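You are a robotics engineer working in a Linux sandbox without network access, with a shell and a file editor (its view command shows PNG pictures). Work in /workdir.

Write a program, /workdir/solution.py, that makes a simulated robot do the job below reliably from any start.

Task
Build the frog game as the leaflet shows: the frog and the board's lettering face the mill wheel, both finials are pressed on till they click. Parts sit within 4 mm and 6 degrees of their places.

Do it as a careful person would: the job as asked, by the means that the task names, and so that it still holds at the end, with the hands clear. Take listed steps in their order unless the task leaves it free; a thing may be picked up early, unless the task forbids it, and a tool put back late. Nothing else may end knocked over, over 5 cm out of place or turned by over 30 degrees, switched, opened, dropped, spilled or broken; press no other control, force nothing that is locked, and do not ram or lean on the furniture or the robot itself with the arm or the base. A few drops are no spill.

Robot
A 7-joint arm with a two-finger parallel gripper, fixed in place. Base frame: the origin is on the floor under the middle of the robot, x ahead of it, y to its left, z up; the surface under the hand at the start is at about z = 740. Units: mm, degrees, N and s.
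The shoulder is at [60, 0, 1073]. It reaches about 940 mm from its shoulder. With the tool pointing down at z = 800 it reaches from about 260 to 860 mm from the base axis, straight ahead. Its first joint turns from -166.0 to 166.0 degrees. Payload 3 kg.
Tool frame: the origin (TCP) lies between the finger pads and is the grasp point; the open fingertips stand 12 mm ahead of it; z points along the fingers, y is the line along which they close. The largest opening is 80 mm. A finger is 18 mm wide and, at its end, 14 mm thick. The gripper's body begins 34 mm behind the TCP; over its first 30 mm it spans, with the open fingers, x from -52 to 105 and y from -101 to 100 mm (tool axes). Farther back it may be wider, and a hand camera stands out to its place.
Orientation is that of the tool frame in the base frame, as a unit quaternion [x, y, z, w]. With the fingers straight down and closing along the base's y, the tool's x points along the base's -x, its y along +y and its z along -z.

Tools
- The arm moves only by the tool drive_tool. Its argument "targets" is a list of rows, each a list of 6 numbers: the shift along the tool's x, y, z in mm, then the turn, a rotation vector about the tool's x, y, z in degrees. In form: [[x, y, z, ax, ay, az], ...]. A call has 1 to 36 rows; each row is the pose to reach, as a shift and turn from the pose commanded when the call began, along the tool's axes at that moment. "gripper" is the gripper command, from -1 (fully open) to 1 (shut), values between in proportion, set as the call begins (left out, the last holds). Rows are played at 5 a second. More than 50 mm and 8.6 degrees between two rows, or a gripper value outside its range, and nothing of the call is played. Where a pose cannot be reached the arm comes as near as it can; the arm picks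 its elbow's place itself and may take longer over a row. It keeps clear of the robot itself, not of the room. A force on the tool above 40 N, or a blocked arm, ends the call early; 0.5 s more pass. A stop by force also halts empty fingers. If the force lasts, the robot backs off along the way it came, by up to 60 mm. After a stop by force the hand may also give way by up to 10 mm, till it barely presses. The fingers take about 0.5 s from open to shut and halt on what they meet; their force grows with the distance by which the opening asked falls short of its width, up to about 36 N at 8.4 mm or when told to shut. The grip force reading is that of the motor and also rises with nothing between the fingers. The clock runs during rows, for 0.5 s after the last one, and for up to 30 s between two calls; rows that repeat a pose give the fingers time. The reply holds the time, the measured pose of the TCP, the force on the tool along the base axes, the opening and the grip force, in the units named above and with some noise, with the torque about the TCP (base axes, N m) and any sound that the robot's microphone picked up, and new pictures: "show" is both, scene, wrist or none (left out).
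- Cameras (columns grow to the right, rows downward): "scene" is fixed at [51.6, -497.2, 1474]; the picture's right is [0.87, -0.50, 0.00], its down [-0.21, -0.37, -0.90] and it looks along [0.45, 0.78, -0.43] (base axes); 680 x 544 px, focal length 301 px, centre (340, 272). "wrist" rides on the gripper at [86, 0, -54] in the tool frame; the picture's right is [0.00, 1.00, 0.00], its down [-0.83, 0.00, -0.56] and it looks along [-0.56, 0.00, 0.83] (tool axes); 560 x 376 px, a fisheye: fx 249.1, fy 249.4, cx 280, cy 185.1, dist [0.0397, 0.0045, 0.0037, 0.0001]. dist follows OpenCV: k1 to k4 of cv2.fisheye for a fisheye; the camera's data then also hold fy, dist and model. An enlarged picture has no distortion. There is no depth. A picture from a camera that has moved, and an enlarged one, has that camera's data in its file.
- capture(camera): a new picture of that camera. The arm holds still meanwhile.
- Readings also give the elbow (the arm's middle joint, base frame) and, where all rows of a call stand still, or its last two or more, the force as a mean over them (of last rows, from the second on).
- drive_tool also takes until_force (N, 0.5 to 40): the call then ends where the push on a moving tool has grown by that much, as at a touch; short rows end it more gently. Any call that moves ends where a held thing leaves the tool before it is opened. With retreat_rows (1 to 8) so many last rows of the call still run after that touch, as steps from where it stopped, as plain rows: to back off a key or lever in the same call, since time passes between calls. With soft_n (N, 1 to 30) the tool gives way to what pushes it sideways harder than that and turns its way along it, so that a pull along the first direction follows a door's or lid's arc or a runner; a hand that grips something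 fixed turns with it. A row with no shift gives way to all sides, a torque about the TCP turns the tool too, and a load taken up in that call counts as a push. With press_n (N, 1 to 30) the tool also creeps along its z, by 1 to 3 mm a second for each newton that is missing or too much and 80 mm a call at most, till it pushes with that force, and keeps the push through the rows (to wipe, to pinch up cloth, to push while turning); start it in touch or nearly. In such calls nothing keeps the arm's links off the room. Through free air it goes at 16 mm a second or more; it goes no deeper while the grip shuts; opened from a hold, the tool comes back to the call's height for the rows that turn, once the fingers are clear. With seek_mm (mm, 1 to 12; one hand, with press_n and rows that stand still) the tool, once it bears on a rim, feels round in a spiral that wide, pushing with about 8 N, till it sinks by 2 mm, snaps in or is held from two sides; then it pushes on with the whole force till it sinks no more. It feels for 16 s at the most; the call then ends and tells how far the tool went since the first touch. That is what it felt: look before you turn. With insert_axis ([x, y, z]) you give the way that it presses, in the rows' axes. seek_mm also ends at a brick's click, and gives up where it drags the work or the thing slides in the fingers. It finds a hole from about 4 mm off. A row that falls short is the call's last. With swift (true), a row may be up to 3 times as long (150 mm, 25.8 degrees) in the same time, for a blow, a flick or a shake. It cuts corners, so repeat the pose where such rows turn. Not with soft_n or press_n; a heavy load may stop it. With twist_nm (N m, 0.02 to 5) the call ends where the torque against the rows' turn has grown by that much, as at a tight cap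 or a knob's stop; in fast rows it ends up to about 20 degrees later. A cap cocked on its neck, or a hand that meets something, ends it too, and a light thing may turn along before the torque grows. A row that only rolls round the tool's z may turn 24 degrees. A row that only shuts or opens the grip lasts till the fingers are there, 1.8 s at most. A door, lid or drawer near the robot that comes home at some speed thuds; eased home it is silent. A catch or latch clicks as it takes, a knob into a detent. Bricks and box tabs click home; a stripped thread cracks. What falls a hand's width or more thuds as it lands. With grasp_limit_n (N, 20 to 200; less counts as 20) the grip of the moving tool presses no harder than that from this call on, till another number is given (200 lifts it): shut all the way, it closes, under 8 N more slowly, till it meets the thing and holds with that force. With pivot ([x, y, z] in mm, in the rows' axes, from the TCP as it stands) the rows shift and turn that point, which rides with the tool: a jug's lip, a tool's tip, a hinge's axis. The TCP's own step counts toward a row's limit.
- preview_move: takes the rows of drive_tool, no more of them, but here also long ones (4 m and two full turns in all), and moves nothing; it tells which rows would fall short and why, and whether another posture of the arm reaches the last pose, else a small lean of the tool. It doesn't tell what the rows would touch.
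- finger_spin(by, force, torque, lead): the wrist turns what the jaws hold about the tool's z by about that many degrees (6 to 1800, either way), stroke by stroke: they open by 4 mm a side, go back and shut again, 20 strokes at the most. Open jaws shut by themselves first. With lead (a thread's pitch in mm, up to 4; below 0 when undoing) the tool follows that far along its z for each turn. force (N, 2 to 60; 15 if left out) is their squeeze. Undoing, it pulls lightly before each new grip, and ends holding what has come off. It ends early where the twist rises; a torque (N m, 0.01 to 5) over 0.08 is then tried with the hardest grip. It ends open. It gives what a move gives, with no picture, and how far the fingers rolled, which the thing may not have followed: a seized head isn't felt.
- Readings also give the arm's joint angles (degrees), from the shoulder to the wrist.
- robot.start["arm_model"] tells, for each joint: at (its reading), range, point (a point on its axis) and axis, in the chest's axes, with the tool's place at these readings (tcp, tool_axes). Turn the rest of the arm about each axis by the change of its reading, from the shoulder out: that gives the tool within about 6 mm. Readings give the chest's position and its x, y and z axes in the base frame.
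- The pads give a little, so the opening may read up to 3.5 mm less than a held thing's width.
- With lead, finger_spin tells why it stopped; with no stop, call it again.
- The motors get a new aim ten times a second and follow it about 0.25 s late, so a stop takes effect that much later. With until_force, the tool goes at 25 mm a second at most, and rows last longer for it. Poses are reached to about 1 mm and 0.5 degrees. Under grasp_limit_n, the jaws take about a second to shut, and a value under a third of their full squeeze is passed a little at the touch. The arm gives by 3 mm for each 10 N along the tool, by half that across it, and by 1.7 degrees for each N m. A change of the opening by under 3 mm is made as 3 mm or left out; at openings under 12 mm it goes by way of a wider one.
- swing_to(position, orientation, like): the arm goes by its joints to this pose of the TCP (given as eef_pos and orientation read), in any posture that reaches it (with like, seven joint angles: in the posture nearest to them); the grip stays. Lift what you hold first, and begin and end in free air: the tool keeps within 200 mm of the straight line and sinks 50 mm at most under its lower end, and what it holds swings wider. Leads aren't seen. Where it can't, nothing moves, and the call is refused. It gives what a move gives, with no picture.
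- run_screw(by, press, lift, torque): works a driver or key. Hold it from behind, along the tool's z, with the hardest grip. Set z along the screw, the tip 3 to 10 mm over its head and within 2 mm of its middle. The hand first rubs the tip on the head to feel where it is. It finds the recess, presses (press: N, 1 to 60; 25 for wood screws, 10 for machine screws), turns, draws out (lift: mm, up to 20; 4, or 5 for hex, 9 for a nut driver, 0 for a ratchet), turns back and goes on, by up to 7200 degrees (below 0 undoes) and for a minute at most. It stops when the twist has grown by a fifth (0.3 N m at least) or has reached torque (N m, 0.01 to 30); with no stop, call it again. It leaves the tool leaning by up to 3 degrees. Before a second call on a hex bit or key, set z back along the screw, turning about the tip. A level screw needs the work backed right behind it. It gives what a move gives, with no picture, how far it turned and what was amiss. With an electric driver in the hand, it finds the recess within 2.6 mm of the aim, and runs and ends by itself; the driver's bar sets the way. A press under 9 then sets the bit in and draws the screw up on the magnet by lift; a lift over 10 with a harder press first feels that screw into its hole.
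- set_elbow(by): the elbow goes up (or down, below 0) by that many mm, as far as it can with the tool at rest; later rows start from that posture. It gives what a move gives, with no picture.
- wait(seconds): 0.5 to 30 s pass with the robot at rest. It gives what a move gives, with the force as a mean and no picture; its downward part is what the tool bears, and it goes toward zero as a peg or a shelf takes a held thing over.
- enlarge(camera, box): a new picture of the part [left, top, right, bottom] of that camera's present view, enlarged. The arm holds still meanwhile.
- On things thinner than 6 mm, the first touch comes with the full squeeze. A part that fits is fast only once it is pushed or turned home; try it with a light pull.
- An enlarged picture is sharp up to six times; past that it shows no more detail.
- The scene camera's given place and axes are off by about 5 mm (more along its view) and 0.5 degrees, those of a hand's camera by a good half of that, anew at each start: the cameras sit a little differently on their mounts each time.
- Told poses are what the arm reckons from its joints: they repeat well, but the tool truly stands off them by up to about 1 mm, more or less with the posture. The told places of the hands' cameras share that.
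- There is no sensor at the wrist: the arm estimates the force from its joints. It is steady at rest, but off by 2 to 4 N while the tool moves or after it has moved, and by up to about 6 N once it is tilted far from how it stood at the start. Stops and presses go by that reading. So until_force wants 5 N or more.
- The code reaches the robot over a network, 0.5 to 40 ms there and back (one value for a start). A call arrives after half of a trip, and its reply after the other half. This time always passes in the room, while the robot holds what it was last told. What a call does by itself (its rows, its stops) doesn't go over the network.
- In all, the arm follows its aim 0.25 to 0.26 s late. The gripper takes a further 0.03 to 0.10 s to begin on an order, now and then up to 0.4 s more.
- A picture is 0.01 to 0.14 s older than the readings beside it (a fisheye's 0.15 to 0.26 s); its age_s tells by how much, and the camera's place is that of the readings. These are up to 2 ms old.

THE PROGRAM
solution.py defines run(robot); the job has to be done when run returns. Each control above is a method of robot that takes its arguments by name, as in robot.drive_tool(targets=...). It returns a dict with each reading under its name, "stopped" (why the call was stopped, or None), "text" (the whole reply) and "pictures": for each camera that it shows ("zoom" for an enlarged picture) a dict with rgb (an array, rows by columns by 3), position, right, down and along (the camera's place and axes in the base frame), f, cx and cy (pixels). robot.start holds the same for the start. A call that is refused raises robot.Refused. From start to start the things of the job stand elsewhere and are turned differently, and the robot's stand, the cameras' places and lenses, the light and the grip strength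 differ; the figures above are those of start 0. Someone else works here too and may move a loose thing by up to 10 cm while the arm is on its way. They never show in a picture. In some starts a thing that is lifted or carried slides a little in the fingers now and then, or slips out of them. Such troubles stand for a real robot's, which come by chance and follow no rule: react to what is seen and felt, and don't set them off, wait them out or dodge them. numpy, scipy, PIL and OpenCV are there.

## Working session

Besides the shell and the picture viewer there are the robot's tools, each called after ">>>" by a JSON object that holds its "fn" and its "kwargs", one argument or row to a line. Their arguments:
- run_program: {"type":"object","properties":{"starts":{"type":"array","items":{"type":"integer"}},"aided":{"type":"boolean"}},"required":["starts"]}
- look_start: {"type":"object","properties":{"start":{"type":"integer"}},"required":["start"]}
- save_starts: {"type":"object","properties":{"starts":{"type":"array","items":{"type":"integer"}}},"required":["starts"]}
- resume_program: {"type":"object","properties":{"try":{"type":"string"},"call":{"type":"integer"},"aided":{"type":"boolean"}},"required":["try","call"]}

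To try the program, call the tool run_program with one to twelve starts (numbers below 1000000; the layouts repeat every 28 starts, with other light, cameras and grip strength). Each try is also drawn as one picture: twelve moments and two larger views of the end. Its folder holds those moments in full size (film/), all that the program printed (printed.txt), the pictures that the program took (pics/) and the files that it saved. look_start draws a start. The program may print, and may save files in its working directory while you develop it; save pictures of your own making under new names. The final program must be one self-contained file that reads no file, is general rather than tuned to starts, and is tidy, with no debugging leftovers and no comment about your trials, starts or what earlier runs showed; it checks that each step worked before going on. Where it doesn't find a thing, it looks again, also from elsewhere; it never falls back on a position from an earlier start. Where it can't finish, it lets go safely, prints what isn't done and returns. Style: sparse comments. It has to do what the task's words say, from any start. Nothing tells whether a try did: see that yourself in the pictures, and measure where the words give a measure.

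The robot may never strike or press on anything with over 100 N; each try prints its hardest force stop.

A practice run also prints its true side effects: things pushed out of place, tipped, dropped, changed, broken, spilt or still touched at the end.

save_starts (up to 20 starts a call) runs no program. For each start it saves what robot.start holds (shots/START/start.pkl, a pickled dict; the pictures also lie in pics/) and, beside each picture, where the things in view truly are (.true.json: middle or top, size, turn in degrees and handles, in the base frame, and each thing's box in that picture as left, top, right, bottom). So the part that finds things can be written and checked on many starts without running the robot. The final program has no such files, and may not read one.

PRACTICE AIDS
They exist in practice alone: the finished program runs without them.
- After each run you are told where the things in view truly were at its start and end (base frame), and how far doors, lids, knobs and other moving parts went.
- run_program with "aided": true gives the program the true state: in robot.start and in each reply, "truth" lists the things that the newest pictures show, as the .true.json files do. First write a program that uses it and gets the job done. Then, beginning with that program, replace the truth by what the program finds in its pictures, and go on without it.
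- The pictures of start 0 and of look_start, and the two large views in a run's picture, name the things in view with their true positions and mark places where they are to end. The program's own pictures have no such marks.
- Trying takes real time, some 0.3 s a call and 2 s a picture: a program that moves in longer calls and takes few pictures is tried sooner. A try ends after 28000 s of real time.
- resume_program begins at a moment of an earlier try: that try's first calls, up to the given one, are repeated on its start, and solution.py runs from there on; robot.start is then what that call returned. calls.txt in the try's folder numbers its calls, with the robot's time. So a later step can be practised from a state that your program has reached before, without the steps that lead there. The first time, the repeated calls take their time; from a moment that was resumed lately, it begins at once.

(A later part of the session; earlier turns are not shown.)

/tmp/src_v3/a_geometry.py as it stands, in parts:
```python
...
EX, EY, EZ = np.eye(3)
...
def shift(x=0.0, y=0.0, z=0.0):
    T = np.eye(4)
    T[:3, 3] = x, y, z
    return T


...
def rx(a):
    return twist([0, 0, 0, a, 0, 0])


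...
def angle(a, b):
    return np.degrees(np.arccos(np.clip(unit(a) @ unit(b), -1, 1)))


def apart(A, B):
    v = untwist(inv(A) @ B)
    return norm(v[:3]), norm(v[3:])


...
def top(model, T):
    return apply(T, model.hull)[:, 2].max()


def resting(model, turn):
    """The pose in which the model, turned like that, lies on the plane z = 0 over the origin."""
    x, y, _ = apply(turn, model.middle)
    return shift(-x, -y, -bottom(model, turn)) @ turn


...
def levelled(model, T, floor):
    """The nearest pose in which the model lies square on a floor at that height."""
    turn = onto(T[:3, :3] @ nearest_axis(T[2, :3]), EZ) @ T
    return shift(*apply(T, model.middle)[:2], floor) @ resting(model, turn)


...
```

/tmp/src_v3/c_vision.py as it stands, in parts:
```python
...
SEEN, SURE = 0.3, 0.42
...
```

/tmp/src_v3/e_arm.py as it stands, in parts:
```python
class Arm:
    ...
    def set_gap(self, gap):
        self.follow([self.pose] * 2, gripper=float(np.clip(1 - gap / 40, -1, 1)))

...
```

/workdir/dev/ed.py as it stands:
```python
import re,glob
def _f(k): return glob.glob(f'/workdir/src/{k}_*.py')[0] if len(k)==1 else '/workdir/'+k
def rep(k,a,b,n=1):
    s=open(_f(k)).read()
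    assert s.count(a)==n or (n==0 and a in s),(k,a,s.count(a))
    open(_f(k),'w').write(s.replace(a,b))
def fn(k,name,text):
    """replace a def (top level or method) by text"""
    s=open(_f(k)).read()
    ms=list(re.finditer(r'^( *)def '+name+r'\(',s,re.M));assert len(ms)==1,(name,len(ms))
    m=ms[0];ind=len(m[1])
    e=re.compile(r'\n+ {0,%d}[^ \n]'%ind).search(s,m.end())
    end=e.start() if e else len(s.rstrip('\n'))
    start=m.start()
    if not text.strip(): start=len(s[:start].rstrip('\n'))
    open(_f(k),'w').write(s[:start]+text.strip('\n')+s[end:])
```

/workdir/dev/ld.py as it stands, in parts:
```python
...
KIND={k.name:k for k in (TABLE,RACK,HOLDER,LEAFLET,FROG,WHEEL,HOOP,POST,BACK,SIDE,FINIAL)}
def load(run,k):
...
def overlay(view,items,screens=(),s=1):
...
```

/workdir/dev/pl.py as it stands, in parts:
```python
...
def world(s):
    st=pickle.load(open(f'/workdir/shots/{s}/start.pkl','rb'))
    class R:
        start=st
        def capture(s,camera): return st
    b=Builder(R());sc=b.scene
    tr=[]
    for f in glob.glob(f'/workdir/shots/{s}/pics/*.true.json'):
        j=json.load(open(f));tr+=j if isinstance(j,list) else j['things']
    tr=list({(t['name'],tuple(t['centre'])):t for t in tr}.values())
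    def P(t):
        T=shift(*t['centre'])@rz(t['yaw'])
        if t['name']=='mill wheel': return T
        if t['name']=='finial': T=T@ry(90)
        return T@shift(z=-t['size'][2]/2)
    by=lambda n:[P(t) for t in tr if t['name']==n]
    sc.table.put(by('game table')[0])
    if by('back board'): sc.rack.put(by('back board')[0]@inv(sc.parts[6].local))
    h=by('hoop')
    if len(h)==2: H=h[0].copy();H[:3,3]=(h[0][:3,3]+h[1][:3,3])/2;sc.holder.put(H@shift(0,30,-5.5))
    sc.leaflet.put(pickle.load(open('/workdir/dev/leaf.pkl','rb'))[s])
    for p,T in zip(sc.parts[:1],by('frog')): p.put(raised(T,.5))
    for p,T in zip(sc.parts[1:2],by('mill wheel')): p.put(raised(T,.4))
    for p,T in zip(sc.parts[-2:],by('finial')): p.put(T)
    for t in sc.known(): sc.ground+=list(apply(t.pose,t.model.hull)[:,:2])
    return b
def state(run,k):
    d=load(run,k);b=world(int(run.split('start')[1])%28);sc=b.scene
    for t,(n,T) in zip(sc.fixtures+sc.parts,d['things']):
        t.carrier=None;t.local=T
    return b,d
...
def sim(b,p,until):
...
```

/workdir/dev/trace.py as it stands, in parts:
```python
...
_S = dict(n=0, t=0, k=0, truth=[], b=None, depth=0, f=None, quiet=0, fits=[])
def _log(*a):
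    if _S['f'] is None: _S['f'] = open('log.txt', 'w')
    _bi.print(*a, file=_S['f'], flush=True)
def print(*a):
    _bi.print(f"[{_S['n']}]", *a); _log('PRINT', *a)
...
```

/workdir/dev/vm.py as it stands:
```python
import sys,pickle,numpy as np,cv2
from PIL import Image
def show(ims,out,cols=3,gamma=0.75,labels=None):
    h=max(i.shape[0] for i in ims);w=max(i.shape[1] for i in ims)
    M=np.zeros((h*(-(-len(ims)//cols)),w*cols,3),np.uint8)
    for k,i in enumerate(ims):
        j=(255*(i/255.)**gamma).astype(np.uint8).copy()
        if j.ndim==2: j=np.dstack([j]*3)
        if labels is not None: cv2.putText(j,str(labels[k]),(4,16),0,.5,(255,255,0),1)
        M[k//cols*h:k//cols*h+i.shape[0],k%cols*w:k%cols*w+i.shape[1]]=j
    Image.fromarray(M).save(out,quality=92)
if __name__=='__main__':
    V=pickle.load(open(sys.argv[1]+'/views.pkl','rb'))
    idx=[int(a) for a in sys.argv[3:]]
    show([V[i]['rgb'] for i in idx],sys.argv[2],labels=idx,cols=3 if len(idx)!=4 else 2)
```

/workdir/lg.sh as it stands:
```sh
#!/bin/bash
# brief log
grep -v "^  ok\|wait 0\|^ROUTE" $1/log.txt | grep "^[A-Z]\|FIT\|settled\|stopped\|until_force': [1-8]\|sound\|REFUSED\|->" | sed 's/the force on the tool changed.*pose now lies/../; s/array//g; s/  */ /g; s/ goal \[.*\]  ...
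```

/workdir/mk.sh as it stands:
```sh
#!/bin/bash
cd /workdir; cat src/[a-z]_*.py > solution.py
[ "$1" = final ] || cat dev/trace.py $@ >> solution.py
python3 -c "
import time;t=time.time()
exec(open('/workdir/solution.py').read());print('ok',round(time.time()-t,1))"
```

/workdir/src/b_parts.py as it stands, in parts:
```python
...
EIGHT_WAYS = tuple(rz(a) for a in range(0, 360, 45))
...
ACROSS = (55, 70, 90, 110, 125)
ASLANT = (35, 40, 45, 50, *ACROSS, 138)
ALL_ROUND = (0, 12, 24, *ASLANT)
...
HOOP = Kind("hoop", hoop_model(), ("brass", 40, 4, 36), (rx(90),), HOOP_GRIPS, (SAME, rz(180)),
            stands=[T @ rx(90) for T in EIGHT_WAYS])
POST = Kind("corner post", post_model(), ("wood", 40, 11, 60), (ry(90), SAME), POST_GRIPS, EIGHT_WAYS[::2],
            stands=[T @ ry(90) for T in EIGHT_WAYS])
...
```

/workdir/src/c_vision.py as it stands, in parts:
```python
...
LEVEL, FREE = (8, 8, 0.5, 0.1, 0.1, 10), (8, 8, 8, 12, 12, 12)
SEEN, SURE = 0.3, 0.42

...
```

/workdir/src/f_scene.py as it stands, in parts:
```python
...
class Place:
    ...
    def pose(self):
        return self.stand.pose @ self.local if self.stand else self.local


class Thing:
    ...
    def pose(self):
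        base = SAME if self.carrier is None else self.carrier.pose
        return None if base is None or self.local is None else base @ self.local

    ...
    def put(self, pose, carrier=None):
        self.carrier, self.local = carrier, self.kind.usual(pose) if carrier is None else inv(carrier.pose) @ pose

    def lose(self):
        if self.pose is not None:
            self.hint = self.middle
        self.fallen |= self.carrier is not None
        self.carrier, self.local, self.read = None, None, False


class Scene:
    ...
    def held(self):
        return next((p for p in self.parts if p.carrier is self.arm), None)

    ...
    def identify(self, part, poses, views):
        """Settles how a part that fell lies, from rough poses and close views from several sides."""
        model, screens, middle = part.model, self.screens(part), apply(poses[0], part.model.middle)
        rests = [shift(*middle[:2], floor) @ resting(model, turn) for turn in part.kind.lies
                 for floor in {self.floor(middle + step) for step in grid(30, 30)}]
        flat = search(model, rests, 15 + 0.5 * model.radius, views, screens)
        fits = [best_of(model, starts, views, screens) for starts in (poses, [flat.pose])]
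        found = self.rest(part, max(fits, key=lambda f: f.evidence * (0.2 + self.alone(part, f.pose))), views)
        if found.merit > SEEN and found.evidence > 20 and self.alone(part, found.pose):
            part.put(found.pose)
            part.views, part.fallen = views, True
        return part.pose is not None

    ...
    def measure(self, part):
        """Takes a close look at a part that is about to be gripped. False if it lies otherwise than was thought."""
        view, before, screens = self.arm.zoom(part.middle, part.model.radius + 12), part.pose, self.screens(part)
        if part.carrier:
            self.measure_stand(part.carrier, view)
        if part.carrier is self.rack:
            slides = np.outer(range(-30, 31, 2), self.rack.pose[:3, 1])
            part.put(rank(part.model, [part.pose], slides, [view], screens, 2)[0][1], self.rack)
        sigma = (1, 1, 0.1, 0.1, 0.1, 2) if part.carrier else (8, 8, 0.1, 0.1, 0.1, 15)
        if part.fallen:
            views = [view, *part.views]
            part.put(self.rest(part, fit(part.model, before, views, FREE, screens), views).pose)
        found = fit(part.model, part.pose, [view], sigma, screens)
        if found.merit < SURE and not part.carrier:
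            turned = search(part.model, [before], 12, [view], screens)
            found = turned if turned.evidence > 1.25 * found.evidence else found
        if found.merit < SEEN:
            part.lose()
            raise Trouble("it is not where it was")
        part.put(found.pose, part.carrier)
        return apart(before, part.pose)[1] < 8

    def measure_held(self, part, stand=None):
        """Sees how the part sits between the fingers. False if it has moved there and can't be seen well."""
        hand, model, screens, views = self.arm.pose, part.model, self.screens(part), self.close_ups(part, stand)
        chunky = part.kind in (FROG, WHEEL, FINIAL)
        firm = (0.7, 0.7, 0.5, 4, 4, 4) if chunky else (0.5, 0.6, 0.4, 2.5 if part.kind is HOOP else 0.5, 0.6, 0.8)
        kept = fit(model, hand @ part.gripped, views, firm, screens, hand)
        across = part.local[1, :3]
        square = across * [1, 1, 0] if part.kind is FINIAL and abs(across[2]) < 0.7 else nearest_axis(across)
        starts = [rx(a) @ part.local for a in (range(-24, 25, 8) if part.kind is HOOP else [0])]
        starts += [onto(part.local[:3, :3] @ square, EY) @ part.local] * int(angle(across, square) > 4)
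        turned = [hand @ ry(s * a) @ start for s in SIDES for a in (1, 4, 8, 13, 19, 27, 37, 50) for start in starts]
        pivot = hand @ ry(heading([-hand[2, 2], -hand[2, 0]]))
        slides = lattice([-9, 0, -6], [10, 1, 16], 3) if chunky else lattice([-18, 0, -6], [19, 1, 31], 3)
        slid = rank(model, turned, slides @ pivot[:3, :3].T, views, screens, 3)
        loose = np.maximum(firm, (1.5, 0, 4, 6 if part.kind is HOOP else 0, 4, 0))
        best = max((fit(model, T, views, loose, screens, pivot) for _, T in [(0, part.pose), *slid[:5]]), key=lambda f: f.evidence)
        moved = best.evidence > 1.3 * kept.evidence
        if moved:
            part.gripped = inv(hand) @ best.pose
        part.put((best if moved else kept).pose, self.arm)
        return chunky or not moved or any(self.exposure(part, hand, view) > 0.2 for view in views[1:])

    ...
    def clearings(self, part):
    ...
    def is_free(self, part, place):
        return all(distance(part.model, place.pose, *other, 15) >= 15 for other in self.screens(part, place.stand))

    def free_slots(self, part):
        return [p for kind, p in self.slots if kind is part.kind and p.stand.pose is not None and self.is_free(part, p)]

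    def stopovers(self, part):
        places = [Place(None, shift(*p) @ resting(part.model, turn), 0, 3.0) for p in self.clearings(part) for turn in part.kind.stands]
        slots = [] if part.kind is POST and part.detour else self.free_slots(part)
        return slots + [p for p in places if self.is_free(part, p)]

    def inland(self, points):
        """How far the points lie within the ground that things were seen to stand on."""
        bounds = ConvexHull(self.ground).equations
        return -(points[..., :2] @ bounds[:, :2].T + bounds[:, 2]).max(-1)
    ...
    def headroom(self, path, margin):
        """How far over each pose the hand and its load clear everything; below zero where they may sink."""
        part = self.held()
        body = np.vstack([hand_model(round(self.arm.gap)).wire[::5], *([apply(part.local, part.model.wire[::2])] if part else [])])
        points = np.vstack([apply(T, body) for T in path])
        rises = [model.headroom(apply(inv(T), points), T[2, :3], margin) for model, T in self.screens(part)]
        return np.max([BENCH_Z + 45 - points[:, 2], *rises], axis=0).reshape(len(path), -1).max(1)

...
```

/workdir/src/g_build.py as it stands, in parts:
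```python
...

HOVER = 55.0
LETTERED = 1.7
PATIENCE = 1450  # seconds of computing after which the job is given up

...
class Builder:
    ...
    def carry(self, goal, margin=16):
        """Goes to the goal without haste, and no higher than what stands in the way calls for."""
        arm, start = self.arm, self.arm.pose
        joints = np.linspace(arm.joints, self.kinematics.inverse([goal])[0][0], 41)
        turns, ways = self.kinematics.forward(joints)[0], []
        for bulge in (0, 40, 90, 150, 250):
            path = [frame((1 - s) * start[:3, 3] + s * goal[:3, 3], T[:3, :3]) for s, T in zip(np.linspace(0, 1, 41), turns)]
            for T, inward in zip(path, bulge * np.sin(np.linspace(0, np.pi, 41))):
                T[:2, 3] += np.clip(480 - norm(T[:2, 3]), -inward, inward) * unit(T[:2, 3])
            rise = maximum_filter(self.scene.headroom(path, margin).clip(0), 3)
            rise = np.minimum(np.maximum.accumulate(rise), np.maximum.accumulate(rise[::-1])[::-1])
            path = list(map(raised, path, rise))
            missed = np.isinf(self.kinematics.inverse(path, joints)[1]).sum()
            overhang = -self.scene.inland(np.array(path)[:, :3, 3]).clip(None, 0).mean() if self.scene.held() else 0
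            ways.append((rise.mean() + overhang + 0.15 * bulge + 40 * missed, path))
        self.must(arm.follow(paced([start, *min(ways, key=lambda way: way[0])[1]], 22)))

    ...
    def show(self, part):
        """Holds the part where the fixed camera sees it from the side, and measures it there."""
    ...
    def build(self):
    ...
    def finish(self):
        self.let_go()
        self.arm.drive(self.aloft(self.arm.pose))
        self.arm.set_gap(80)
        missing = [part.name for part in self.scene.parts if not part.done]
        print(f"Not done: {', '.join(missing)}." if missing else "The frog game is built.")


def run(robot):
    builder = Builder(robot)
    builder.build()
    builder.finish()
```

```bash
cd /workdir && cat > dev/x_drop.py <<'P'


# forced drops, for practice only
_rng = None
_follow, _dropped = Arm.follow, []
def _f(self, poses, **o):
    global _rng
    _rng = _rng or np.random.default_rng(int(self.lens['rgb'].sum()))
    part = _S['b'] and _S['b'].scene.held()
    if part and [_sys._getframe(k).f_code.co_name for k in (1, 2)] == ['carry', 'line_up'] and part not in _dropped:
        _dropped.append(part)
        if _rng.random() < DROP.get(part.name[:2], 0):
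            k = int(_rng.integers(1, len(poses)))
            _follow(self, poses[:k]); _follow(self, poses[k:k + 2], gripper=float(max(-1, 1 - (self.gap + 10) / 40))); self.set_gap(0)
            _log('FORCED', part.name, k, len(poses))
            return True
    return _follow(self, poses, **o)
Arm.follow = _f
DROP = dict(fr=1, mi=.5, ho=.6, co=.6, fi=.4)
P
./mk.sh dev/x_drop.py
```

```text
[0] ok 0.9
```

>>> {"fn": "run_program", "kwargs": {
  "starts": [67,69],
  "aided": true
}}

```text
start 67: the program ran to its end; ended at 77 s after 59 calls; force stops 0; side effects: fg frog is still touched; picture: runs/027_start67/film.png
truly, at the start (base frame, mm): game table middle [390.0, 489.0, 791.0], turned 137.0 degrees; corner post middle [665.0, 375.0, 808.0], turned -41.0 degrees; hoop middle [636.0, 327.0, 779.0], turned -41.0 degrees; corner post middle [710.0, 335.0, 808.0], turned -41.0 degrees; hoop middle [704.0, 268.0, 779.0], turned -41.0 degrees; back board middle [136.0, 673.0, 807.0], turned 50.0 degrees; side board middle [177.0, 640.0, 794.0], turned -40.0 degrees; side board middle [217.0, 607.0, 794.0], turned -40.0 degrees; frog middle [600.0, 223.0, 777.0], turned -133.0 degrees; mill wheel middle [516.0, 281.0, 754.0], turned -45.0 degrees; finial middle [650.0, 160.0, 754.0], turned -152.0 degrees; finial middle [769.0, 156.0, 754.0], turned -85.0 degrees
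truly, at the end (base frame, mm): game table middle [390.0, 489.0, 791.0], turned 137.0 degrees; corner post middle [665.0, 375.0, 808.0], turned -41.0 degrees; hoop middle [636.0, 327.0, 779.0], turned -41.0 degrees; corner post middle [710.0, 335.0, 808.0], turned -41.0 degrees; hoop middle [704.0, 268.0, 779.0], turned -41.0 degrees; back board middle [136.0, 673.0, 807.0], turned 50.0 degrees; side board middle [177.0, 640.0, 794.0], turned -40.0 degrees; side board middle [217.0, 607.0, 794.0], turned -40.0 degrees; frog middle [600.0, 223.0, 801.0], turned -133.0 degrees; mill wheel middle [516.0, 281.0, 754.0], turned -45.0 degrees; finial middle [650.0, 160.0, 754.0], turned -152.0 degrees; finial middle [769.0, 156.0, 754.0], turned -85.0 degrees; post holder middle [690.0, 320.0, 751.0], turned -41.0 degrees
[59]  map1.type() == CV_16SC2) && map2.empty()) || (map1.type() == CV_32FC1 && map2.type() == CV_32FC1) in function 'remap'


[59] end 77s real 75s cpu 14s

start 69: the program ran to its end; ended at 93 s after 63 calls; force stops 0; side effects: fg frog is still touched; picture: runs/027_start69/film.png
truly, at the start (base frame, mm): game table middle [394.0, 624.0, 791.0], turned -49.0 degrees; corner post middle [621.0, 552.0, 808.0], turned -47.0 degrees; hoop middle [587.0, 508.0, 779.0], turned -47.0 degrees; corner post middle [662.0, 508.0, 808.0], turned -47.0 degrees; hoop middle [648.0, 442.0, 779.0], turned -47.0 degrees; back board middle [136.0, 847.0, 807.0], turned 29.0 degrees; side board middle [161.0, 802.0, 794.0], turned -61.0 degrees; side board middle [186.0, 756.0, 794.0], turned -61.0 degrees; frog middle [488.0, 416.0, 777.0], turned 104.0 degrees; mill wheel middle [528.0, 264.0, 754.0], turned 33.0 degrees; finial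 middle [589.0, 402.0, 754.0], turned 44.0 degrees; finial middle [304.0, 413.0, 754.0], turned 146.0 degrees
truly, at the end (base frame, mm): game table middle [394.0, 624.0, 791.0], turned -49.0 degrees; corner post middle [621.0, 552.0, 808.0], turned -47.0 degrees; hoop middle [587.0, 508.0, 779.0], turned -47.0 degrees; corner post middle [662.0, 508.0, 808.0], turned -47.0 degrees; hoop middle [648.0, 442.0, 779.0], turned -47.0 degrees; back board middle [136.0, 847.0, 807.0], turned 29.0 degrees; side board middle [161.0, 802.0, 794.0], turned -61.0 degrees; side board middle [186.0, 756.0, 794.0], turned -61.0 degrees; frog middle [489.0, 415.0, 801.0], turned 104.0 degrees; mill wheel middle [528.0, 264.0, 754.0], turned 33.0 degrees; finial middle [589.0, 402.0, 754.0], turned 44.0 degrees; finial middle [304.0, 413.0, 754.0], turned 146.0 degrees; post holder middle [640.0, 495.0, 751.0], turned -47.0 degrees; leaflet middle [586.0, 822.0, 873.0], turned -41.0 degrees
[63]  map1.type() == CV_16SC2) && map2.empty()) || (map1.type() == CV_32FC1 && map2.type() == CV_32FC1) in function 'remap'


[63] end 92s real 96s cpu 26s
```

```bash
cd /workdir && cat > /tmp/e.py <<'P'
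import sys; sys.path.insert(0,'/workdir/dev')
from ed import *
rep('f','slides @ pivot[:3, :3].T','slides.reshape(-1, 3) @ pivot[:3, :3].T')
rep('g','''    builder.build()
    builder.finish()''','''    try:
        builder.build()
    finally:
        builder.finish()''')
P
python3 /tmp/e.py; cat > dev/t3.py <<'P'
from rb import *
for k in (91,93,94,96,97,104):
    b,d=state('026_start58',k);sc=b.scene;p=min(sc.parts,key=lambda p:apart(p.pose,d['pose'])[0]);t=time.time()
    b.arm.pose=d['T'];sc.close_ups=lambda *a:d['views'];b.arm.zoom=lambda *a:d['views'][0];sc.measure_stand=lambda *a:0
    if k==93: p.put(d['guess'],sc.rack);r=sc.measure(p)
    else: p.put(d['guess'],b.arm);p.gripped=p.local;r=sc.measure_held(p)
    tr=min([t['centre'] for t in d['truth'] if t['name']==p.name],key=lambda c:norm(c-p.middle))
    print(k,r,tr-p.middle,angle(p.pose[:3,2],EZ).round(1),round(time.time()-t,1))
P
cd dev; python3 t3.py; cd ..; ./mk.sh dev/x_drop.py
```

```text
91 False [ 0.58 -0.31 -0.87] 0.4 0.3
93 True [ 0.36 -0.95  1.02] 0.1 0.0
94 False [ 1.32 -1.26 -0.41] 0.4 0.3
96 True [-0.13 -0.88 -0.74] 2.9 0.4
97 True [-0.75 -0.69 -0.77] 0.1 0.3
104 True [-0.47 -0.82 -1.19] 0.7 0.3
[0] ok 0.9
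```

>>> {"fn": "run_program", "kwargs": {
  "starts": [67,69],
  "aided": true
}}

```text
start 67: the program ran to its end; ended at 3230 s after 1555 calls; force stops 0; side effects: none; picture: runs/028_start67/film.png
truly, at the start (base frame, mm): game table middle [390.0, 489.0, 791.0], turned 137.0 degrees; corner post middle [665.0, 375.0, 808.0], turned -41.0 degrees; hoop middle [636.0, 327.0, 779.0], turned -41.0 degrees; corner post middle [710.0, 335.0, 808.0], turned -41.0 degrees; hoop middle [704.0, 268.0, 779.0], turned -41.0 degrees; back board middle [136.0, 673.0, 807.0], turned 50.0 degrees; side board middle [177.0, 640.0, 794.0], turned -40.0 degrees; side board middle [217.0, 607.0, 794.0], turned -40.0 degrees; frog middle [600.0, 223.0, 777.0], turned -133.0 degrees; mill wheel middle [516.0, 281.0, 754.0], turned -45.0 degrees; finial middle [650.0, 160.0, 754.0], turned -152.0 degrees; finial middle [769.0, 156.0, 754.0], turned -85.0 degrees
truly, at the end (base frame, mm): game table middle [389.0, 490.0, 791.0], turned 137.0 degrees; corner post middle [674.0, 370.0, 809.0], turned -41.0 degrees; hoop middle [636.0, 327.0, 779.0], turned -41.0 degrees; corner post middle [710.0, 335.0, 808.0], turned -41.0 degrees; hoop middle [623.0, 496.0, 744.0], turned 144.0 degrees; back board middle [136.0, 673.0, 807.0], turned 50.0 degrees; side board middle [177.0, 640.0, 794.0], turned -40.0 degrees; side board middle [217.0, 607.0, 794.0], turned -40.0 degrees; frog middle [362.0, 461.0, 847.0], turned 137.0 degrees; mill wheel middle [427.0, 529.0, 833.0], turned -43.0 degrees; finial middle [650.0, 160.0, 754.0], turned -152.0 degrees; finial middle [769.0, 156.0, 754.0], turned -85.0 degrees; leaflet middle [587.0, 738.0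, 873.0], turned -37.0 degrees; post holder middle [690.0, 320.0, 751.0], turned -41.0 degrees; throwing disc middle [1008.0, 414.0, 743.0], turned -45.0 degrees
[65] frog: it slipped out of the fingers
[105] frog: it is not where it was
[139] frog: there is no way to get at it
[263] mill wheel: it slipped out of the fingers
[347] hoop: it slipped out of the fingers
[1555] Not done: hoop, hoop, corner post, corner post, back board, side board, side board, finial, finial.
[1555] end 3230s real 3049s cpu 1248s

start 69: the program ran to its end; ended at 835 s after 564 calls; force stops 0; side effects: none; picture: runs/028_start69/film.png
truly, at the start (base frame, mm): game table middle [394.0, 624.0, 791.0], turned -49.0 degrees; corner post middle [621.0, 552.0, 808.0], turned -47.0 degrees; hoop middle [587.0, 508.0, 779.0], turned -47.0 degrees; corner post middle [662.0, 508.0, 808.0], turned -47.0 degrees; hoop middle [648.0, 442.0, 779.0], turned -47.0 degrees; back board middle [136.0, 847.0, 807.0], turned 29.0 degrees; side board middle [161.0, 802.0, 794.0], turned -61.0 degrees; side board middle [186.0, 756.0, 794.0], turned -61.0 degrees; frog middle [488.0, 416.0, 777.0], turned 104.0 degrees; mill wheel middle [528.0, 264.0, 754.0], turned 33.0 degrees; finial middle [589.0, 402.0, 754.0], turned 44.0 degrees; finial middle [304.0, 413.0, 754.0], turned 146.0 degrees
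truly, at the end (base frame, mm): game table middle [334.0, 588.0, 791.0], turned -50.0 degrees; corner post middle [621.0, 552.0, 808.0], turned -47.0 degrees; hoop middle [533.0, 372.0, 744.0], turned 147.0 degrees; corner post middle [662.0, 508.0, 808.0], turned -47.0 degrees; hoop middle [344.0, 492.0, 823.0], turned -50.0 degrees; back board middle [136.0, 847.0, 807.0], turned 29.0 degrees; side board middle [161.0, 802.0, 794.0], turned -61.0 degrees; side board middle [186.0, 756.0, 794.0], turned -61.0 degrees; frog middle [363.0, 613.0, 847.0], turned -50.0 degrees; mill wheel middle [293.0, 553.0, 833.0], turned 130.0 degrees; finial middle [600.0, 395.0, 754.0], turned -33.0 degrees; finial middle [304.0, 413.0, 754.0], turned 146.0 degrees
[67] frog: it slipped out of the fingers
[212] hoop: it slipped out of the fingers
[296] hoop: it slipped out of the fingers
[430] hoop: the hoop is nowhere to be seen
[562] hoop: the hoop is nowhere to be seen
[564] Not done: hoop, corner post, corner post, back board, side board, side board, finial, finial.
[564] end 834s real 827s cpu 237s
```

```bash
cd /workdir; cat > lb.sh <<'P'
#!/bin/bash
./lg.sh $1 200 | grep "^[A-Z]\|best_of\|spot_in\|->\|force': [1-8]\|measure \|stopped" | sed 's/stopped in row.*/STOP/; s/side board//; s/corner post//; s/mill wheel//; s/back board//; s/ q=[0-9.]*\// /; s/ d \[[^]]*\]//; s/drive [0-9]* //; s/.until_force.: //' | sed -E 's/-> \(([0-9.]+), \(([^)]*)\), \(([^)]*)\), \([^)]*\),/-> \1 \2 \3/' | awk '/^[A-Z_]+( [a-z]*)? ?$/{printf "%s ",$1;next}{print}' | cut -c1-${2:-150}
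P
chmod +x lb.sh; ./lb.sh runs/028_start69 | awk '/FORCED hoop/{p=1} p' | head -48; echo; ./lb.sh runs/028_start67 | awk '/FORCED/{p=1} p' | head -64
```

```text
LODGE FORCED hoop 6 16
PRINT hoop: it slipped out of the fingers
FIND LOOK_FOR_NEWS  FIT65 best_of hoop 0.38 n=478 [531. 459. 773.] -48/0 d tr [-0.5 0.9 0.3] -48/0
 FIT66 best_of hoop 0.08 n=652 [531. 459. 734.] 44/74 d tr [-0.9 0.8 38.9] -48/0
 -> 0.3 [ 0. , 0. , 66.5] [-0., -0., -1.] 21.5, 'game table', ([345., 491., 790.])) 0.1s
PICK  FIT68 measure hoop 0.38 n=624 [530. 459. 773.] -48/0 tr [-0.5 0.9 0.5] -48/0
 FIT70 measure hoop 0.53 n=146 [531. 459. 773.] -48/0 tr [-1. 0.8 0.1] -48/0
 -> 0.0 [ 0.2, -0.1, 67. ] [-0., 0., -1.] 0.0, 'game table', ([345., 491., 790.])) 0.0s
LODGE  #271 403s {7} [346.0, 491.9, 857.0] F [-0.7, 0.0, 3.3] g 7.3 STOP
INSPECT  -> 2.6 [ 0. , -1.9, 66. ] [-0. , 0.47, -0.88] 27.1, 'game table', ([242., 614., 790.])) 0.2s
PICK  FIT76 measure hoop 0.50 n=145 [589. 507. 779.] -47/0 tr [-1.8 1.1 -0.1] -47/0
 -> 0.9 [ 0.1, -2.3, 65.5] [ 0. , 0.47, -0.88] 0.0, 'game table', ([242., 614., 790.])) 0.0s
LODGE FORCED hoop 6 19
PRINT hoop: it slipped out of the fingers
FIND LOOK_FOR_NEWS  FIT81 best_of hoop 0.29 n=625 [533. 371. 743.] -33/91 d tr [0. 0.9 0.6] 147/90
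 FIT82 best_of hoop 0.28 n=627 [533. 371. 744.] 147/91 d tr [0. 0.8 0.5] 147/90
 FIT85 best_of hoop 0.29 n=627 [533. 371. 744.] 147/90 d tr [-0.1 1. 0.3] 147/90
 FIT86 best_of hoop 0.29 n=625 [533. 371. 744.] 147/91 d tr [-0.1 1. 0.4] 147/90
 FIT89 best_of hoop 0.13 n=592 [501. 379. 764.] -158/108 d tr [ 32.4 -7. -19.6] 147/90
 FIT90 best_of hoop 0.27 n=626 [533. 372. 744.] 147/91 d tr [0.1 0.4 0.2] 147/90
LOOK_BY_COLOUR PRINT hoop: the hoop is nowhere to be seen
FIND LOOK_FOR_NEWS  FIT137 best_of hoop 0.29 n=628 [533. 371. 744.] 147/92 d tr [0.3 0.7 0.3] 147/90
 FIT138 best_of hoop 0.29 n=627 [533. 371. 744.] 147/92 d tr [0.2 0.7 0.4] 147/90
 FIT141 best_of hoop 0.20 n=582 [508. 378. 744.] 32/128 d tr [24.7 -6.3 -0.4] 147/90
 FIT142 best_of hoop 0.29 n=627 [533. 371. 744.] 147/91 d tr [0.3 0.6 0.4] 147/90
 FIT145 best_of hoop 0.30 n=634 [533. 371. 744.] -33/90 d tr [0.1 1. 0.2] 147/90
 FIT146 best_of hoop 0.31 n=634 [533. 371. 744.] -33/90 d tr [0.1 1. 0.2] 147/90
LOOK_BY_COLOUR PRINT hoop: the hoop is nowhere to be seen
LET_GO PRINT Not done: hoop, , corner post, , , side board, finial, finial.
PRINT end 834s real 827s cpu 237s

LODGE FORCED frog 8 17
PRINT frog: it slipped out of the fingers
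FIND LOOK_FOR_NEWS  FIT23 best_of frog 0.46 n=725 [503. 338. 777.] 122/0 d tr [-0.6 0. 0.3] 122/0
 FIT24 best_of frog 0.46 n=725 [503. 338. 777.] 122/0 d tr [-0.6 0. 0.3] 122/0
NUDGE  FIT26 measure frog 0.47 n=975 [503. 338. 777.] 122/0 tr [-0.6 0. 0.3] 122/0
 FIT28 measure frog 0.51 n=249 [502. 338. 777.] 122/0 tr [-0.4 0.2 0.2] 122/0
 FIT29 measure frog 0.36 n=943 [503. 338. 777.] 122/0 tr [60.4 62. 0.3] 125/0
 FIT31 measure frog 0.04 n=212 [502. 339. 777.] 120/0 tr [61.2 60.5 0.2] 125/0
PRINT frog: it is not where it was
FIND LOOK_FOR_NEWS  FIT34 best_of frog 0.47 n=719 [563. 400. 777.] 125/0 d tr [-0.1 -0.4 0.1] 125/0
 FIT35 best_of frog 0.47 n=719 [563. 400. 777.] 125/0 d tr [-0.1 -0.4 0.1] 125/0
NUDGE  FIT37 measure frog 0.46 n=968 [563. 400. 777.] 125/0 tr [-0.1 -0.3 -0. ] 125/0
 FIT39 measure frog 0.51 n=249 [563. 400. 777.] 125/0 tr [-0.1 -0.1 -0. ] 125/0
PRINT frog: there is no way to get at it
FIND LOOK_FOR_NEWS  FIT41 best_of frog 0.47 n=719 [563. 400. 777.] 125/0 d tr [-0.1 -0.3 0.4] 125/0
 FIT42 best_of frog 0.47 n=719 [563. 400. 777.] 125/0 d tr [-0.1 -0.3 0.4] 125/0
NUDGE  FIT44 measure frog 0.48 n=968 [563. 400. 777.] 125/0 tr [-0.1 -0.3 0.3] 125/0
 FIT46 measure frog 0.51 n=249 [563. 400. 777.] 125/0 tr [-0.1 -0.3 0.2] 125/0
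 FIT47 measure frog 0.46 n=905 [563. 400. 777.] 125/0 tr [-0.1 -0.3 0.3] 125/0
 FIT49 measure frog 0.46 n=185 [563. 400. 777.] 125/0 tr [ 0. -0.2 0.2] 125/0
FIND LOOK_FOR_NEWS  FIT51 best_of frog 0.45 n=719 [527. 347. 777.] 124/0 d tr [-0.4 0.4 0.1] 124/0
 FIT52 best_of frog 0.45 n=719 [527. 347. 777.] 124/0 d tr [-0.4 0.4 0.2] 124/0
 -> 4.9 [ 0., 0., 45.] [ 0.3 , 0.11, -0.95] 61.3, 'game table', ([363., 460., 810.])) 1.4s
PICK  FIT54 measure frog 0.42 n=961 [527. 346. 777.] 124/0 tr [-0.4 0.5 0.1] 124/0
 FIT56 measure frog 0.46 n=243 [527. 346. 777.] 124/0 tr [-0.3 1.1 0. ] 124/0
SLID from 0.14 n=342 True
 -> 0.2 [-1.6, -4.4, 48.3] [ 0.11, 0.21, -0.97] 0.0, 'game table', ([363., 460., 810.])) 0.0s
LODGE  #239 476s {7} [367.0, 462.8, 858.1] F [-0.1, -1.4, -1.6] g 38.9 STOP
INSPECT  -> 0.9 [-0. , 0. , 16.5] [ 0., -0., -1.] 42.0, 'game table', ([426., 528., 832.])) 0.2s
PICK  FIT61 measure  0.71 n=146 [520. 251. 754.] 137/0 tr [-0.4 1.1 -0. ] -43/0
 -> 0.3 [ 0.6, -0.2, 16.1] [-0. , -0.01, -1. ] 0.0, 'game table', ([426., 528., 832.])) 0.0s
LODGE FORCED  1 16
PRINT : it slipped out of the fingers
FIND LOOK_FOR_NEWS  FIT64 best_of  0.58 n=463 [493. 234. 754.] 68/90 d tr [-0.1 0.1 -0.4] -112/0
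 FIT65 best_of  0.57 n=463 [493. 234. 754.] 68/0 d tr [-0.1 0.1 -0.4] -112/0
 -> 0.9 [ 0. , 0. , 16.5] [ 0., 0., -1.] 42.0, 'game table', ([426., 528., 832.])) 0.2s
PICK  FIT67 measure  0.53 n=609 [493. 234. 754.] 68/1 tr [-0.1 0.2 -0. ] -112/0
 FIT69 measure  0.70 n=146 [493. 233. 754.] 68/0 tr [-0.1 0.8 -0.1] -112/0
 -> 0.3 [ 0.3, 0.4, 16.9] [-0., -0., -1.] 0.0, 'game table', ([426., 528., 832.])) 0.0s
LODGE  #322 586s {7} [429.4, 530.7, 849.2] F [0.6, -0.9, 2.7] g 27.5 STOP
INSPECT  -> 0.5 [ 0.7, 0. , 66.4] [-0.17, 0. , -0.98] 21.5, 'game table', ([369., 583., 790.])) 0.2s
PICK  FIT75 measure hoop 0.60 n=107 [704. 267. 779.] -41/0 tr [0.1 0.8 0. ] -41/0
 -> 0.0 [ 0.8, 0.3, 66.3] [-0.18, -0. , -0.98] 0.0, 'game table', ([369., 583., 790.])) 0.0s
LODGE FORCED hoop 9 25
PRINT hoop: it slipped out of the fingers
FIND LOOK_FOR_NEWS  FIT84 best_of hoop 0.39 n=628 [662. 503. 743.] -34/89 d tr [-0.5 0.4 0.9] 145/90
 FIT85 best_of hoop 0.39 n=627 [662. 503. 743.] -34/89 d tr [-0.5 0.4 0.9] 145/90
 -> None 12.9s
NUDGE  FIT87 measure hoop 0.40 n=825 [661. 503. 743.] -35/89 tr [-0.5 0.4 0.9] 145/90
 FIT89 measure hoop 0.44 n=199 [661. 503. 743.] -35/90 tr [-0.4 0.5 0.5] 145/90
 FIT90 measure hoop 0.42 n=840 [661. 503. 743.] -35/90 tr [-0.4 0.3 0.6] 145/90
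 FIT92 measure hoop 0.51 n=215 [661. 503. 744.] -35/90 tr [-0.4 0.2 0.5] 145/90
FIND LOOK_FOR_NEWS  FIT94 best_of hoop 0.43 n=636 [653. 485. 743.] 143/89 d tr [-0.5 0.5 0.9] 143/90
 FIT95 best_of hoop 0.42 n=636 [653. 485. 743.] -37/89 d tr [-0.5 0.5 0.9] 143/90
 -> None 12.4s
NUDGE  FIT97 measure hoop 0.42 n=835 [654. 485. 743.] 143/90 tr [-0.5 0.6 0.7] 143/90
 FIT99 measure hoop 0.44 n=199 [654. 485. 744.] 143/90 tr [-0.6 0.8 0.4] 143/90
 FIT100 measure hoop 0.40 n=855 [653. 485. 743.] 143/90 tr [-0.5 0.7 0.8] 143/90
 FIT102 measure hoop 0.51 n=220 [654. 485. 743.] 143/90 tr [-0.8 1.4 0.5] 143/90
FIND LOOK_FOR_NEWS  FIT110 best_of hoop 0.43 n=637 [641. 488. 743.] 150/90 d tr [-0.6 0.4 0.9] 150/90
 FIT111 best_of hoop 0.43 n=638 [641. 488. 743.] -30/90 d tr [-0.6 0.3 0.9] 150/90
 -> None 16.1s
NUDGE  FIT113 measure hoop 0.42 n=837 [641. 488. 743.] 150/90 tr [-0.7 0.4 0.8] 150/90
 FIT115 measure hoop 0.43 n=199 [641. 487. 743.] 150/90 tr [-0.8 0.7 0.5] 150/90
```

```bash
cd /workdir && python3 - <<'P'
import pickle,glob
last=None
for f in sorted(glob.glob('runs/028_start69/f*.pkl')):
    d=pickle.load(open(f,'rb'));t=[x['centre'] for x in d['truth'] if x['name']=='game table'];T=d['things'][0][1]
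    k=(t[0] if t else last and last[0],T is not None and (T[:2,3]/3).round().tolist())
    if k!=last: print(f[-8:-4],d['call'],d['tag'],d['name'],t,T is not None and T[:2,3].round())
    last=k
P
```

```text
f001 3 search game table [[394.0, 624.0, 791.0]] False
f002 19 calibrate game table [[394.0, 624.0, 791.0]] [398. 624.]
f007 20 search stand [[394.0, 624.0, 791.0]] [394. 623.]
f029 72 refresh game table [[334.0, 588.0, 791.0]] [394. 623.]
f031 87 refresh mill wheel [[334.0, 588.0, 791.0]] [334. 589.]
f052 143 measure_held frog [[334.0, 588.0, 791.0]] [335. 588.]
```

```bash
cd /workdir && python3 - <<'P'
import pickle,glob
for f in sorted(glob.glob('runs/028_start69/f*.pkl'))[15:30]:
    d=pickle.load(open(f,'rb'));t=[x['centre'] for x in d['truth'] if x['name']=='game table']
    print(d['call'],d['tag'],t,end='; ')
P
ls runs/028_start69/pics | grep -v json | sed -n 22,40p | tr '\n' ' '; grep -E "^  #(5[0-9]|6[0-9]|7[0-2]) " runs/028_start69/log.txt | cut -c1-120;  cd dev; python3 - <<'P'
from ld import *
ims=[];L=[]
for r,k,i in (('69',81,0),('69',81,1),('69',81,2),('67',84,0),('67',23,0),('67',41,0)):
    d=load('028_start'+r,k);v=d['views'][i]
    ims.append(cv2.resize(overlay(v,[(KIND[d['name']].model,d['pose'])],d['screens']),(400,400),interpolation=cv2.INTER_AREA));L.append(k)
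show(ims,'/workdir/v/a.jpg',3,labels=L)
P
```

```text
23 search [[394.0, 624.0, 791.0]]; 23 search [[394.0, 624.0, 791.0]]; 23 search [[394.0, 624.0, 791.0]]; 24 search [[394.0, 624.0, 791.0]]; 25 search [[394.0, 624.0, 791.0]]; 26 search [[394.0, 624.0, 791.0]]; 27 search [[394.0, 624.0, 791.0]]; 27 align [[394.0, 624.0, 791.0]]; 42 refresh [[394.0, 624.0, 791.0]]; 45 refresh [[394.0, 624.0, 791.0]]; 46 search [[394.0, 624.0, 791.0]]; 55 measure [[394.0, 624.0, 791.0]]; 63 measure_held [[394.0, 624.0, 791.0]]; 72 refresh [[334.0, 588.0, 791.0]]; 72 search [[334.0, 588.0, 791.0]]; 054_wrist.png 055_zoom.png 058_wrist.png 062_wrist.png 065_zoom.png 074_zoom.png 075_zoom.png 086_wrist.png 090_wrist.png 093_wrist.png 097_wrist.png 100_wrist.png 104_wrist.png 105_zoom.png 106_zoom.png 107_zoom.png 110_wrist.png 114_zoom.png 117_zoom.png   #50 80s swing 0 {} [487.9, 415.7, 912.1] F [0.7, -0.8, -0.2] g 80.0 
  #51 81s wait 0 {'seconds': 0.5} [488.1, 415.5, 911.9] F [0.8, -0.9, 0.0] g 80.0 
  #53 83s drive 6 {'gripper': -0.34} [488.6, 415.7, 840.6] F [-1.8, 1.4, 1.0] g 54.0 
  #54 84s wait 0 {'seconds': 0.5} [488.4, 415.6, 840.4] F [-1.8, 1.4, 0.6] g 54.0 
  #56 86s drive 5 {'until_force': 9} [489.7, 416.5, 819.5] F [0.3, 0.3, 1.5] g 54.0 
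  #57 88s drive 7 {'until_force': 9} [490.4, 415.8, 788.3] F [-2.5, 2.6, -0.2] g 54.0 
  #58 88s drive 1 {'until_force': 9} [489.3, 416.0, 785.6] F [0.4, -0.4, 0.6] g 54.0 
  #59 89s drive 2 {'gripper': 1.0} [488.8, 416.2, 785.8] F [-0.6, -0.2, 1.0] g 39.5 
  #60 91s drive 5 {} [488.9, 415.6, 809.5] F [-0.6, 0.8, -6.3] g 39.5 
  #61 92s wait 0 {'seconds': 0.5} [488.8, 415.6, 810.0] F [-0.4, 0.1, -6.4] g 39.5 
  #64 94s drive 3 {} [485.5, 426.8, 866.3] F [-1.4, 1.7, -4.2] g 39.5 
  #65 95s drive 2 {'gripper': -0.24} [479.4, 452.1, 881.4] F [-0.5, -1.1, 0.3] g 49.6 
  #66 97s drive 2 {'gripper': 1.0} [479.5, 452.0, 881.5] F [-0.6, -1.5, 0.3] g 0.0 
  #67 98s drive 2 {'gripper': 0.5} [479.5, 452.0, 881.5] F [-0.6, -1.4, 0.3] g 19.9 
  #68 99s drive 3 {} [479.3, 451.9, 912.4] F [-0.2, 0.1, -1.5] g 19.9 
  #69 103s swing 0 {} [573.3, 240.6, 1076.4] F [-1.2, 0.5, -2.0] g 19.9 
  #70 104s drive 2 {'gripper': -1.0} [573.2, 240.7, 1076.2] F [-1.2, 0.5, -1.9] g 80.0 
  #71 105s wait 0 {'seconds': 0.5} [573.2, 240.7, 1076.2] F [-1.1, 0.4, -2.1] g 80.0 
```

View /workdir/v/a.jpg

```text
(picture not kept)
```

```bash
cd /workdir && cat > /tmp/e.py <<'P'
import sys; sys.path.insert(0,'/workdir/dev')
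from ed import *
rep('c','SEEN, SURE = 0.3, 0.42','FAINT, SEEN, SURE = 0.22, 0.3, 0.42')
rep('f','if found.merit > SEEN and found.evidence > 20 and','if found.merit > FAINT and found.evidence > 35 and')
rep('f','''        if found.merit < SEEN:
            part.lose()''','''        if found.merit < (FAINT if part.kind in (HOOP, POST) and not part.carrier else SEEN):
            part.lose()''')
rep('b','stands=[T @ rx(90) for T in EIGHT_WAYS])','stands=[*(T @ rx(90) for T in EIGHT_WAYS), *EIGHT_WAYS[:4]])')
rep('b','ASLANT = (35, 40, 45, 50,','ASLANT = (35, 39, 45, 50,')
fn('f','stopovers','''
    def stopovers(self, part):
        """Places where the part can be put down; those where it could topple cost more."""
        rests = [resting(part.model, turn) for turn in part.kind.stands]
        places = [Place(None, shift(*p) @ T, 0, 3 + 0.1 * top(part.model, T)) for p in self.clearings(part) for T in rests]
        slots = [] if part.kind is POST and part.detour else self.free_slots(part)
        return slots + [p for p in places if self.is_free(part, p)]
''')
rep('g','''            rise = maximum_filter(self.scene.headroom(path, margin).clip(0), 3)
''','''            heights, early = np.array(path)[:, 2, 3], int(40 * LEEWAY / max(apart(start, goal)[0], LEEWAY))
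            rise = maximum_filter(heights + self.scene.headroom(path, margin), 2 * early + 1).clip(heights)
''')
rep('g','np.maximum.accumulate(rise[::-1])[::-1])\n','np.maximum.accumulate(rise[::-1])[::-1]) - heights\n')
rep('g','HOVER = 55.0\n','HOVER = 55.0\nLEEWAY = 80.0  # how early a carried part rises, in case something is moved into its way\n')
P
python3 /tmp/e.py; cat > dev/t3.py <<'P'
from rb import *
for r,k in (('67',84),('69',81)):
    b,d=state('028_start'+r,k);sc=b.scene;p=next(p for p in sc.parts if p.pose is None);p.put(levelled(p.model,d['pose'],740));p.fallen=True
    print(sim(b,p,lambda:p.seated),flush=True)
P
cd dev && export OMP_NUM_THREADS=1 && ((timeout 200 python3 t3.py; timeout 360 python3 rb.py 3 'range(1,28,3)') > /tmp/o1 2>&1 & (timeout 560 python3 rb.py 0 'range(1,28,4)') > /tmp/o2 2>&1; wait; cat /tmp/o1 /tmp/o2)
```

```text
 ho28:20[w60>None 90 19s] ho17:51[w60>None 0 10s] ho0:0
 ho19:20[w60>None 90 18s] ho7:51[w60>post holder 0 11s] ho0:10
ok  3 1 r657 z814   ho19:0[w60>B 90] ho7:51[w60>H 0] ho0:10 29s
ok  3 4 r715 z814   ho7:51[w60>H 0] ho0:10 12s
ok  3 7 r571 z814   ho20:45[w60>B 90] ho9:51[w60>H 0] ho3:28 30s
ok  3 10 r727 z814   ho18:20[w60>B 90] ho7:51[w60>H 0] ho0:10 34s
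ok  3 13 r782 z765   ho8:51[w60>H 0] ho0:10 11s
ok  3 16 r578 z744   ho23:35[w60>B 90] ho8:51[w60>H 0] ho0:10 34s
ok  3 19 r514 z744   ho19:20[w60>B 90] ho7:51[w60>H 0] ho0:10 37s
ok  3 22 r657 z765   ho21:20[w60>B 90] ho8:51[w60>H 0] ho0:10 31s
ok  3 25 r736 z765   ho21:35[w8>B 0] ho0:0 13s
BAD 0 1 r632 z838   fr DRAG155 fr DRAG25 fr DRAG75 fr DRAG25 fr DRAG25 fr DRAG25 45s
BAD 0 5 r622 z838   fr DRAG75 fr DRAG25 fr DRAG25 fr DRAG25 fr DRAG25 fr DRAG25 51s
BAD 0 9 r578 z762   fr DRAG45 fr DRAG25 fr DRAG45 fr DRAG25 fr DRAG25 fr DRAG25 87s
BAD 0 13 r750 z838   fr DRAG75 fr DRAG25 fr DRAG25 fr DRAG25 fr DRAG25 fr DRAG25 47s
BAD 0 17 r752 z838   fr DRAG45 fr DRAG25 fr DRAG25 fr DRAG25 fr DRAG25 fr DRAG25 59s
BAD 0 21 r435 z838   fr DRAG155 fr DRAG25 fr DRAG25 fr DRAG25 fr DRAG25 fr DRAG25 56s
ok  0 25 r607 z838   fr DRAG155 fr17:44[w62>B 0] fr1:0 15s
```

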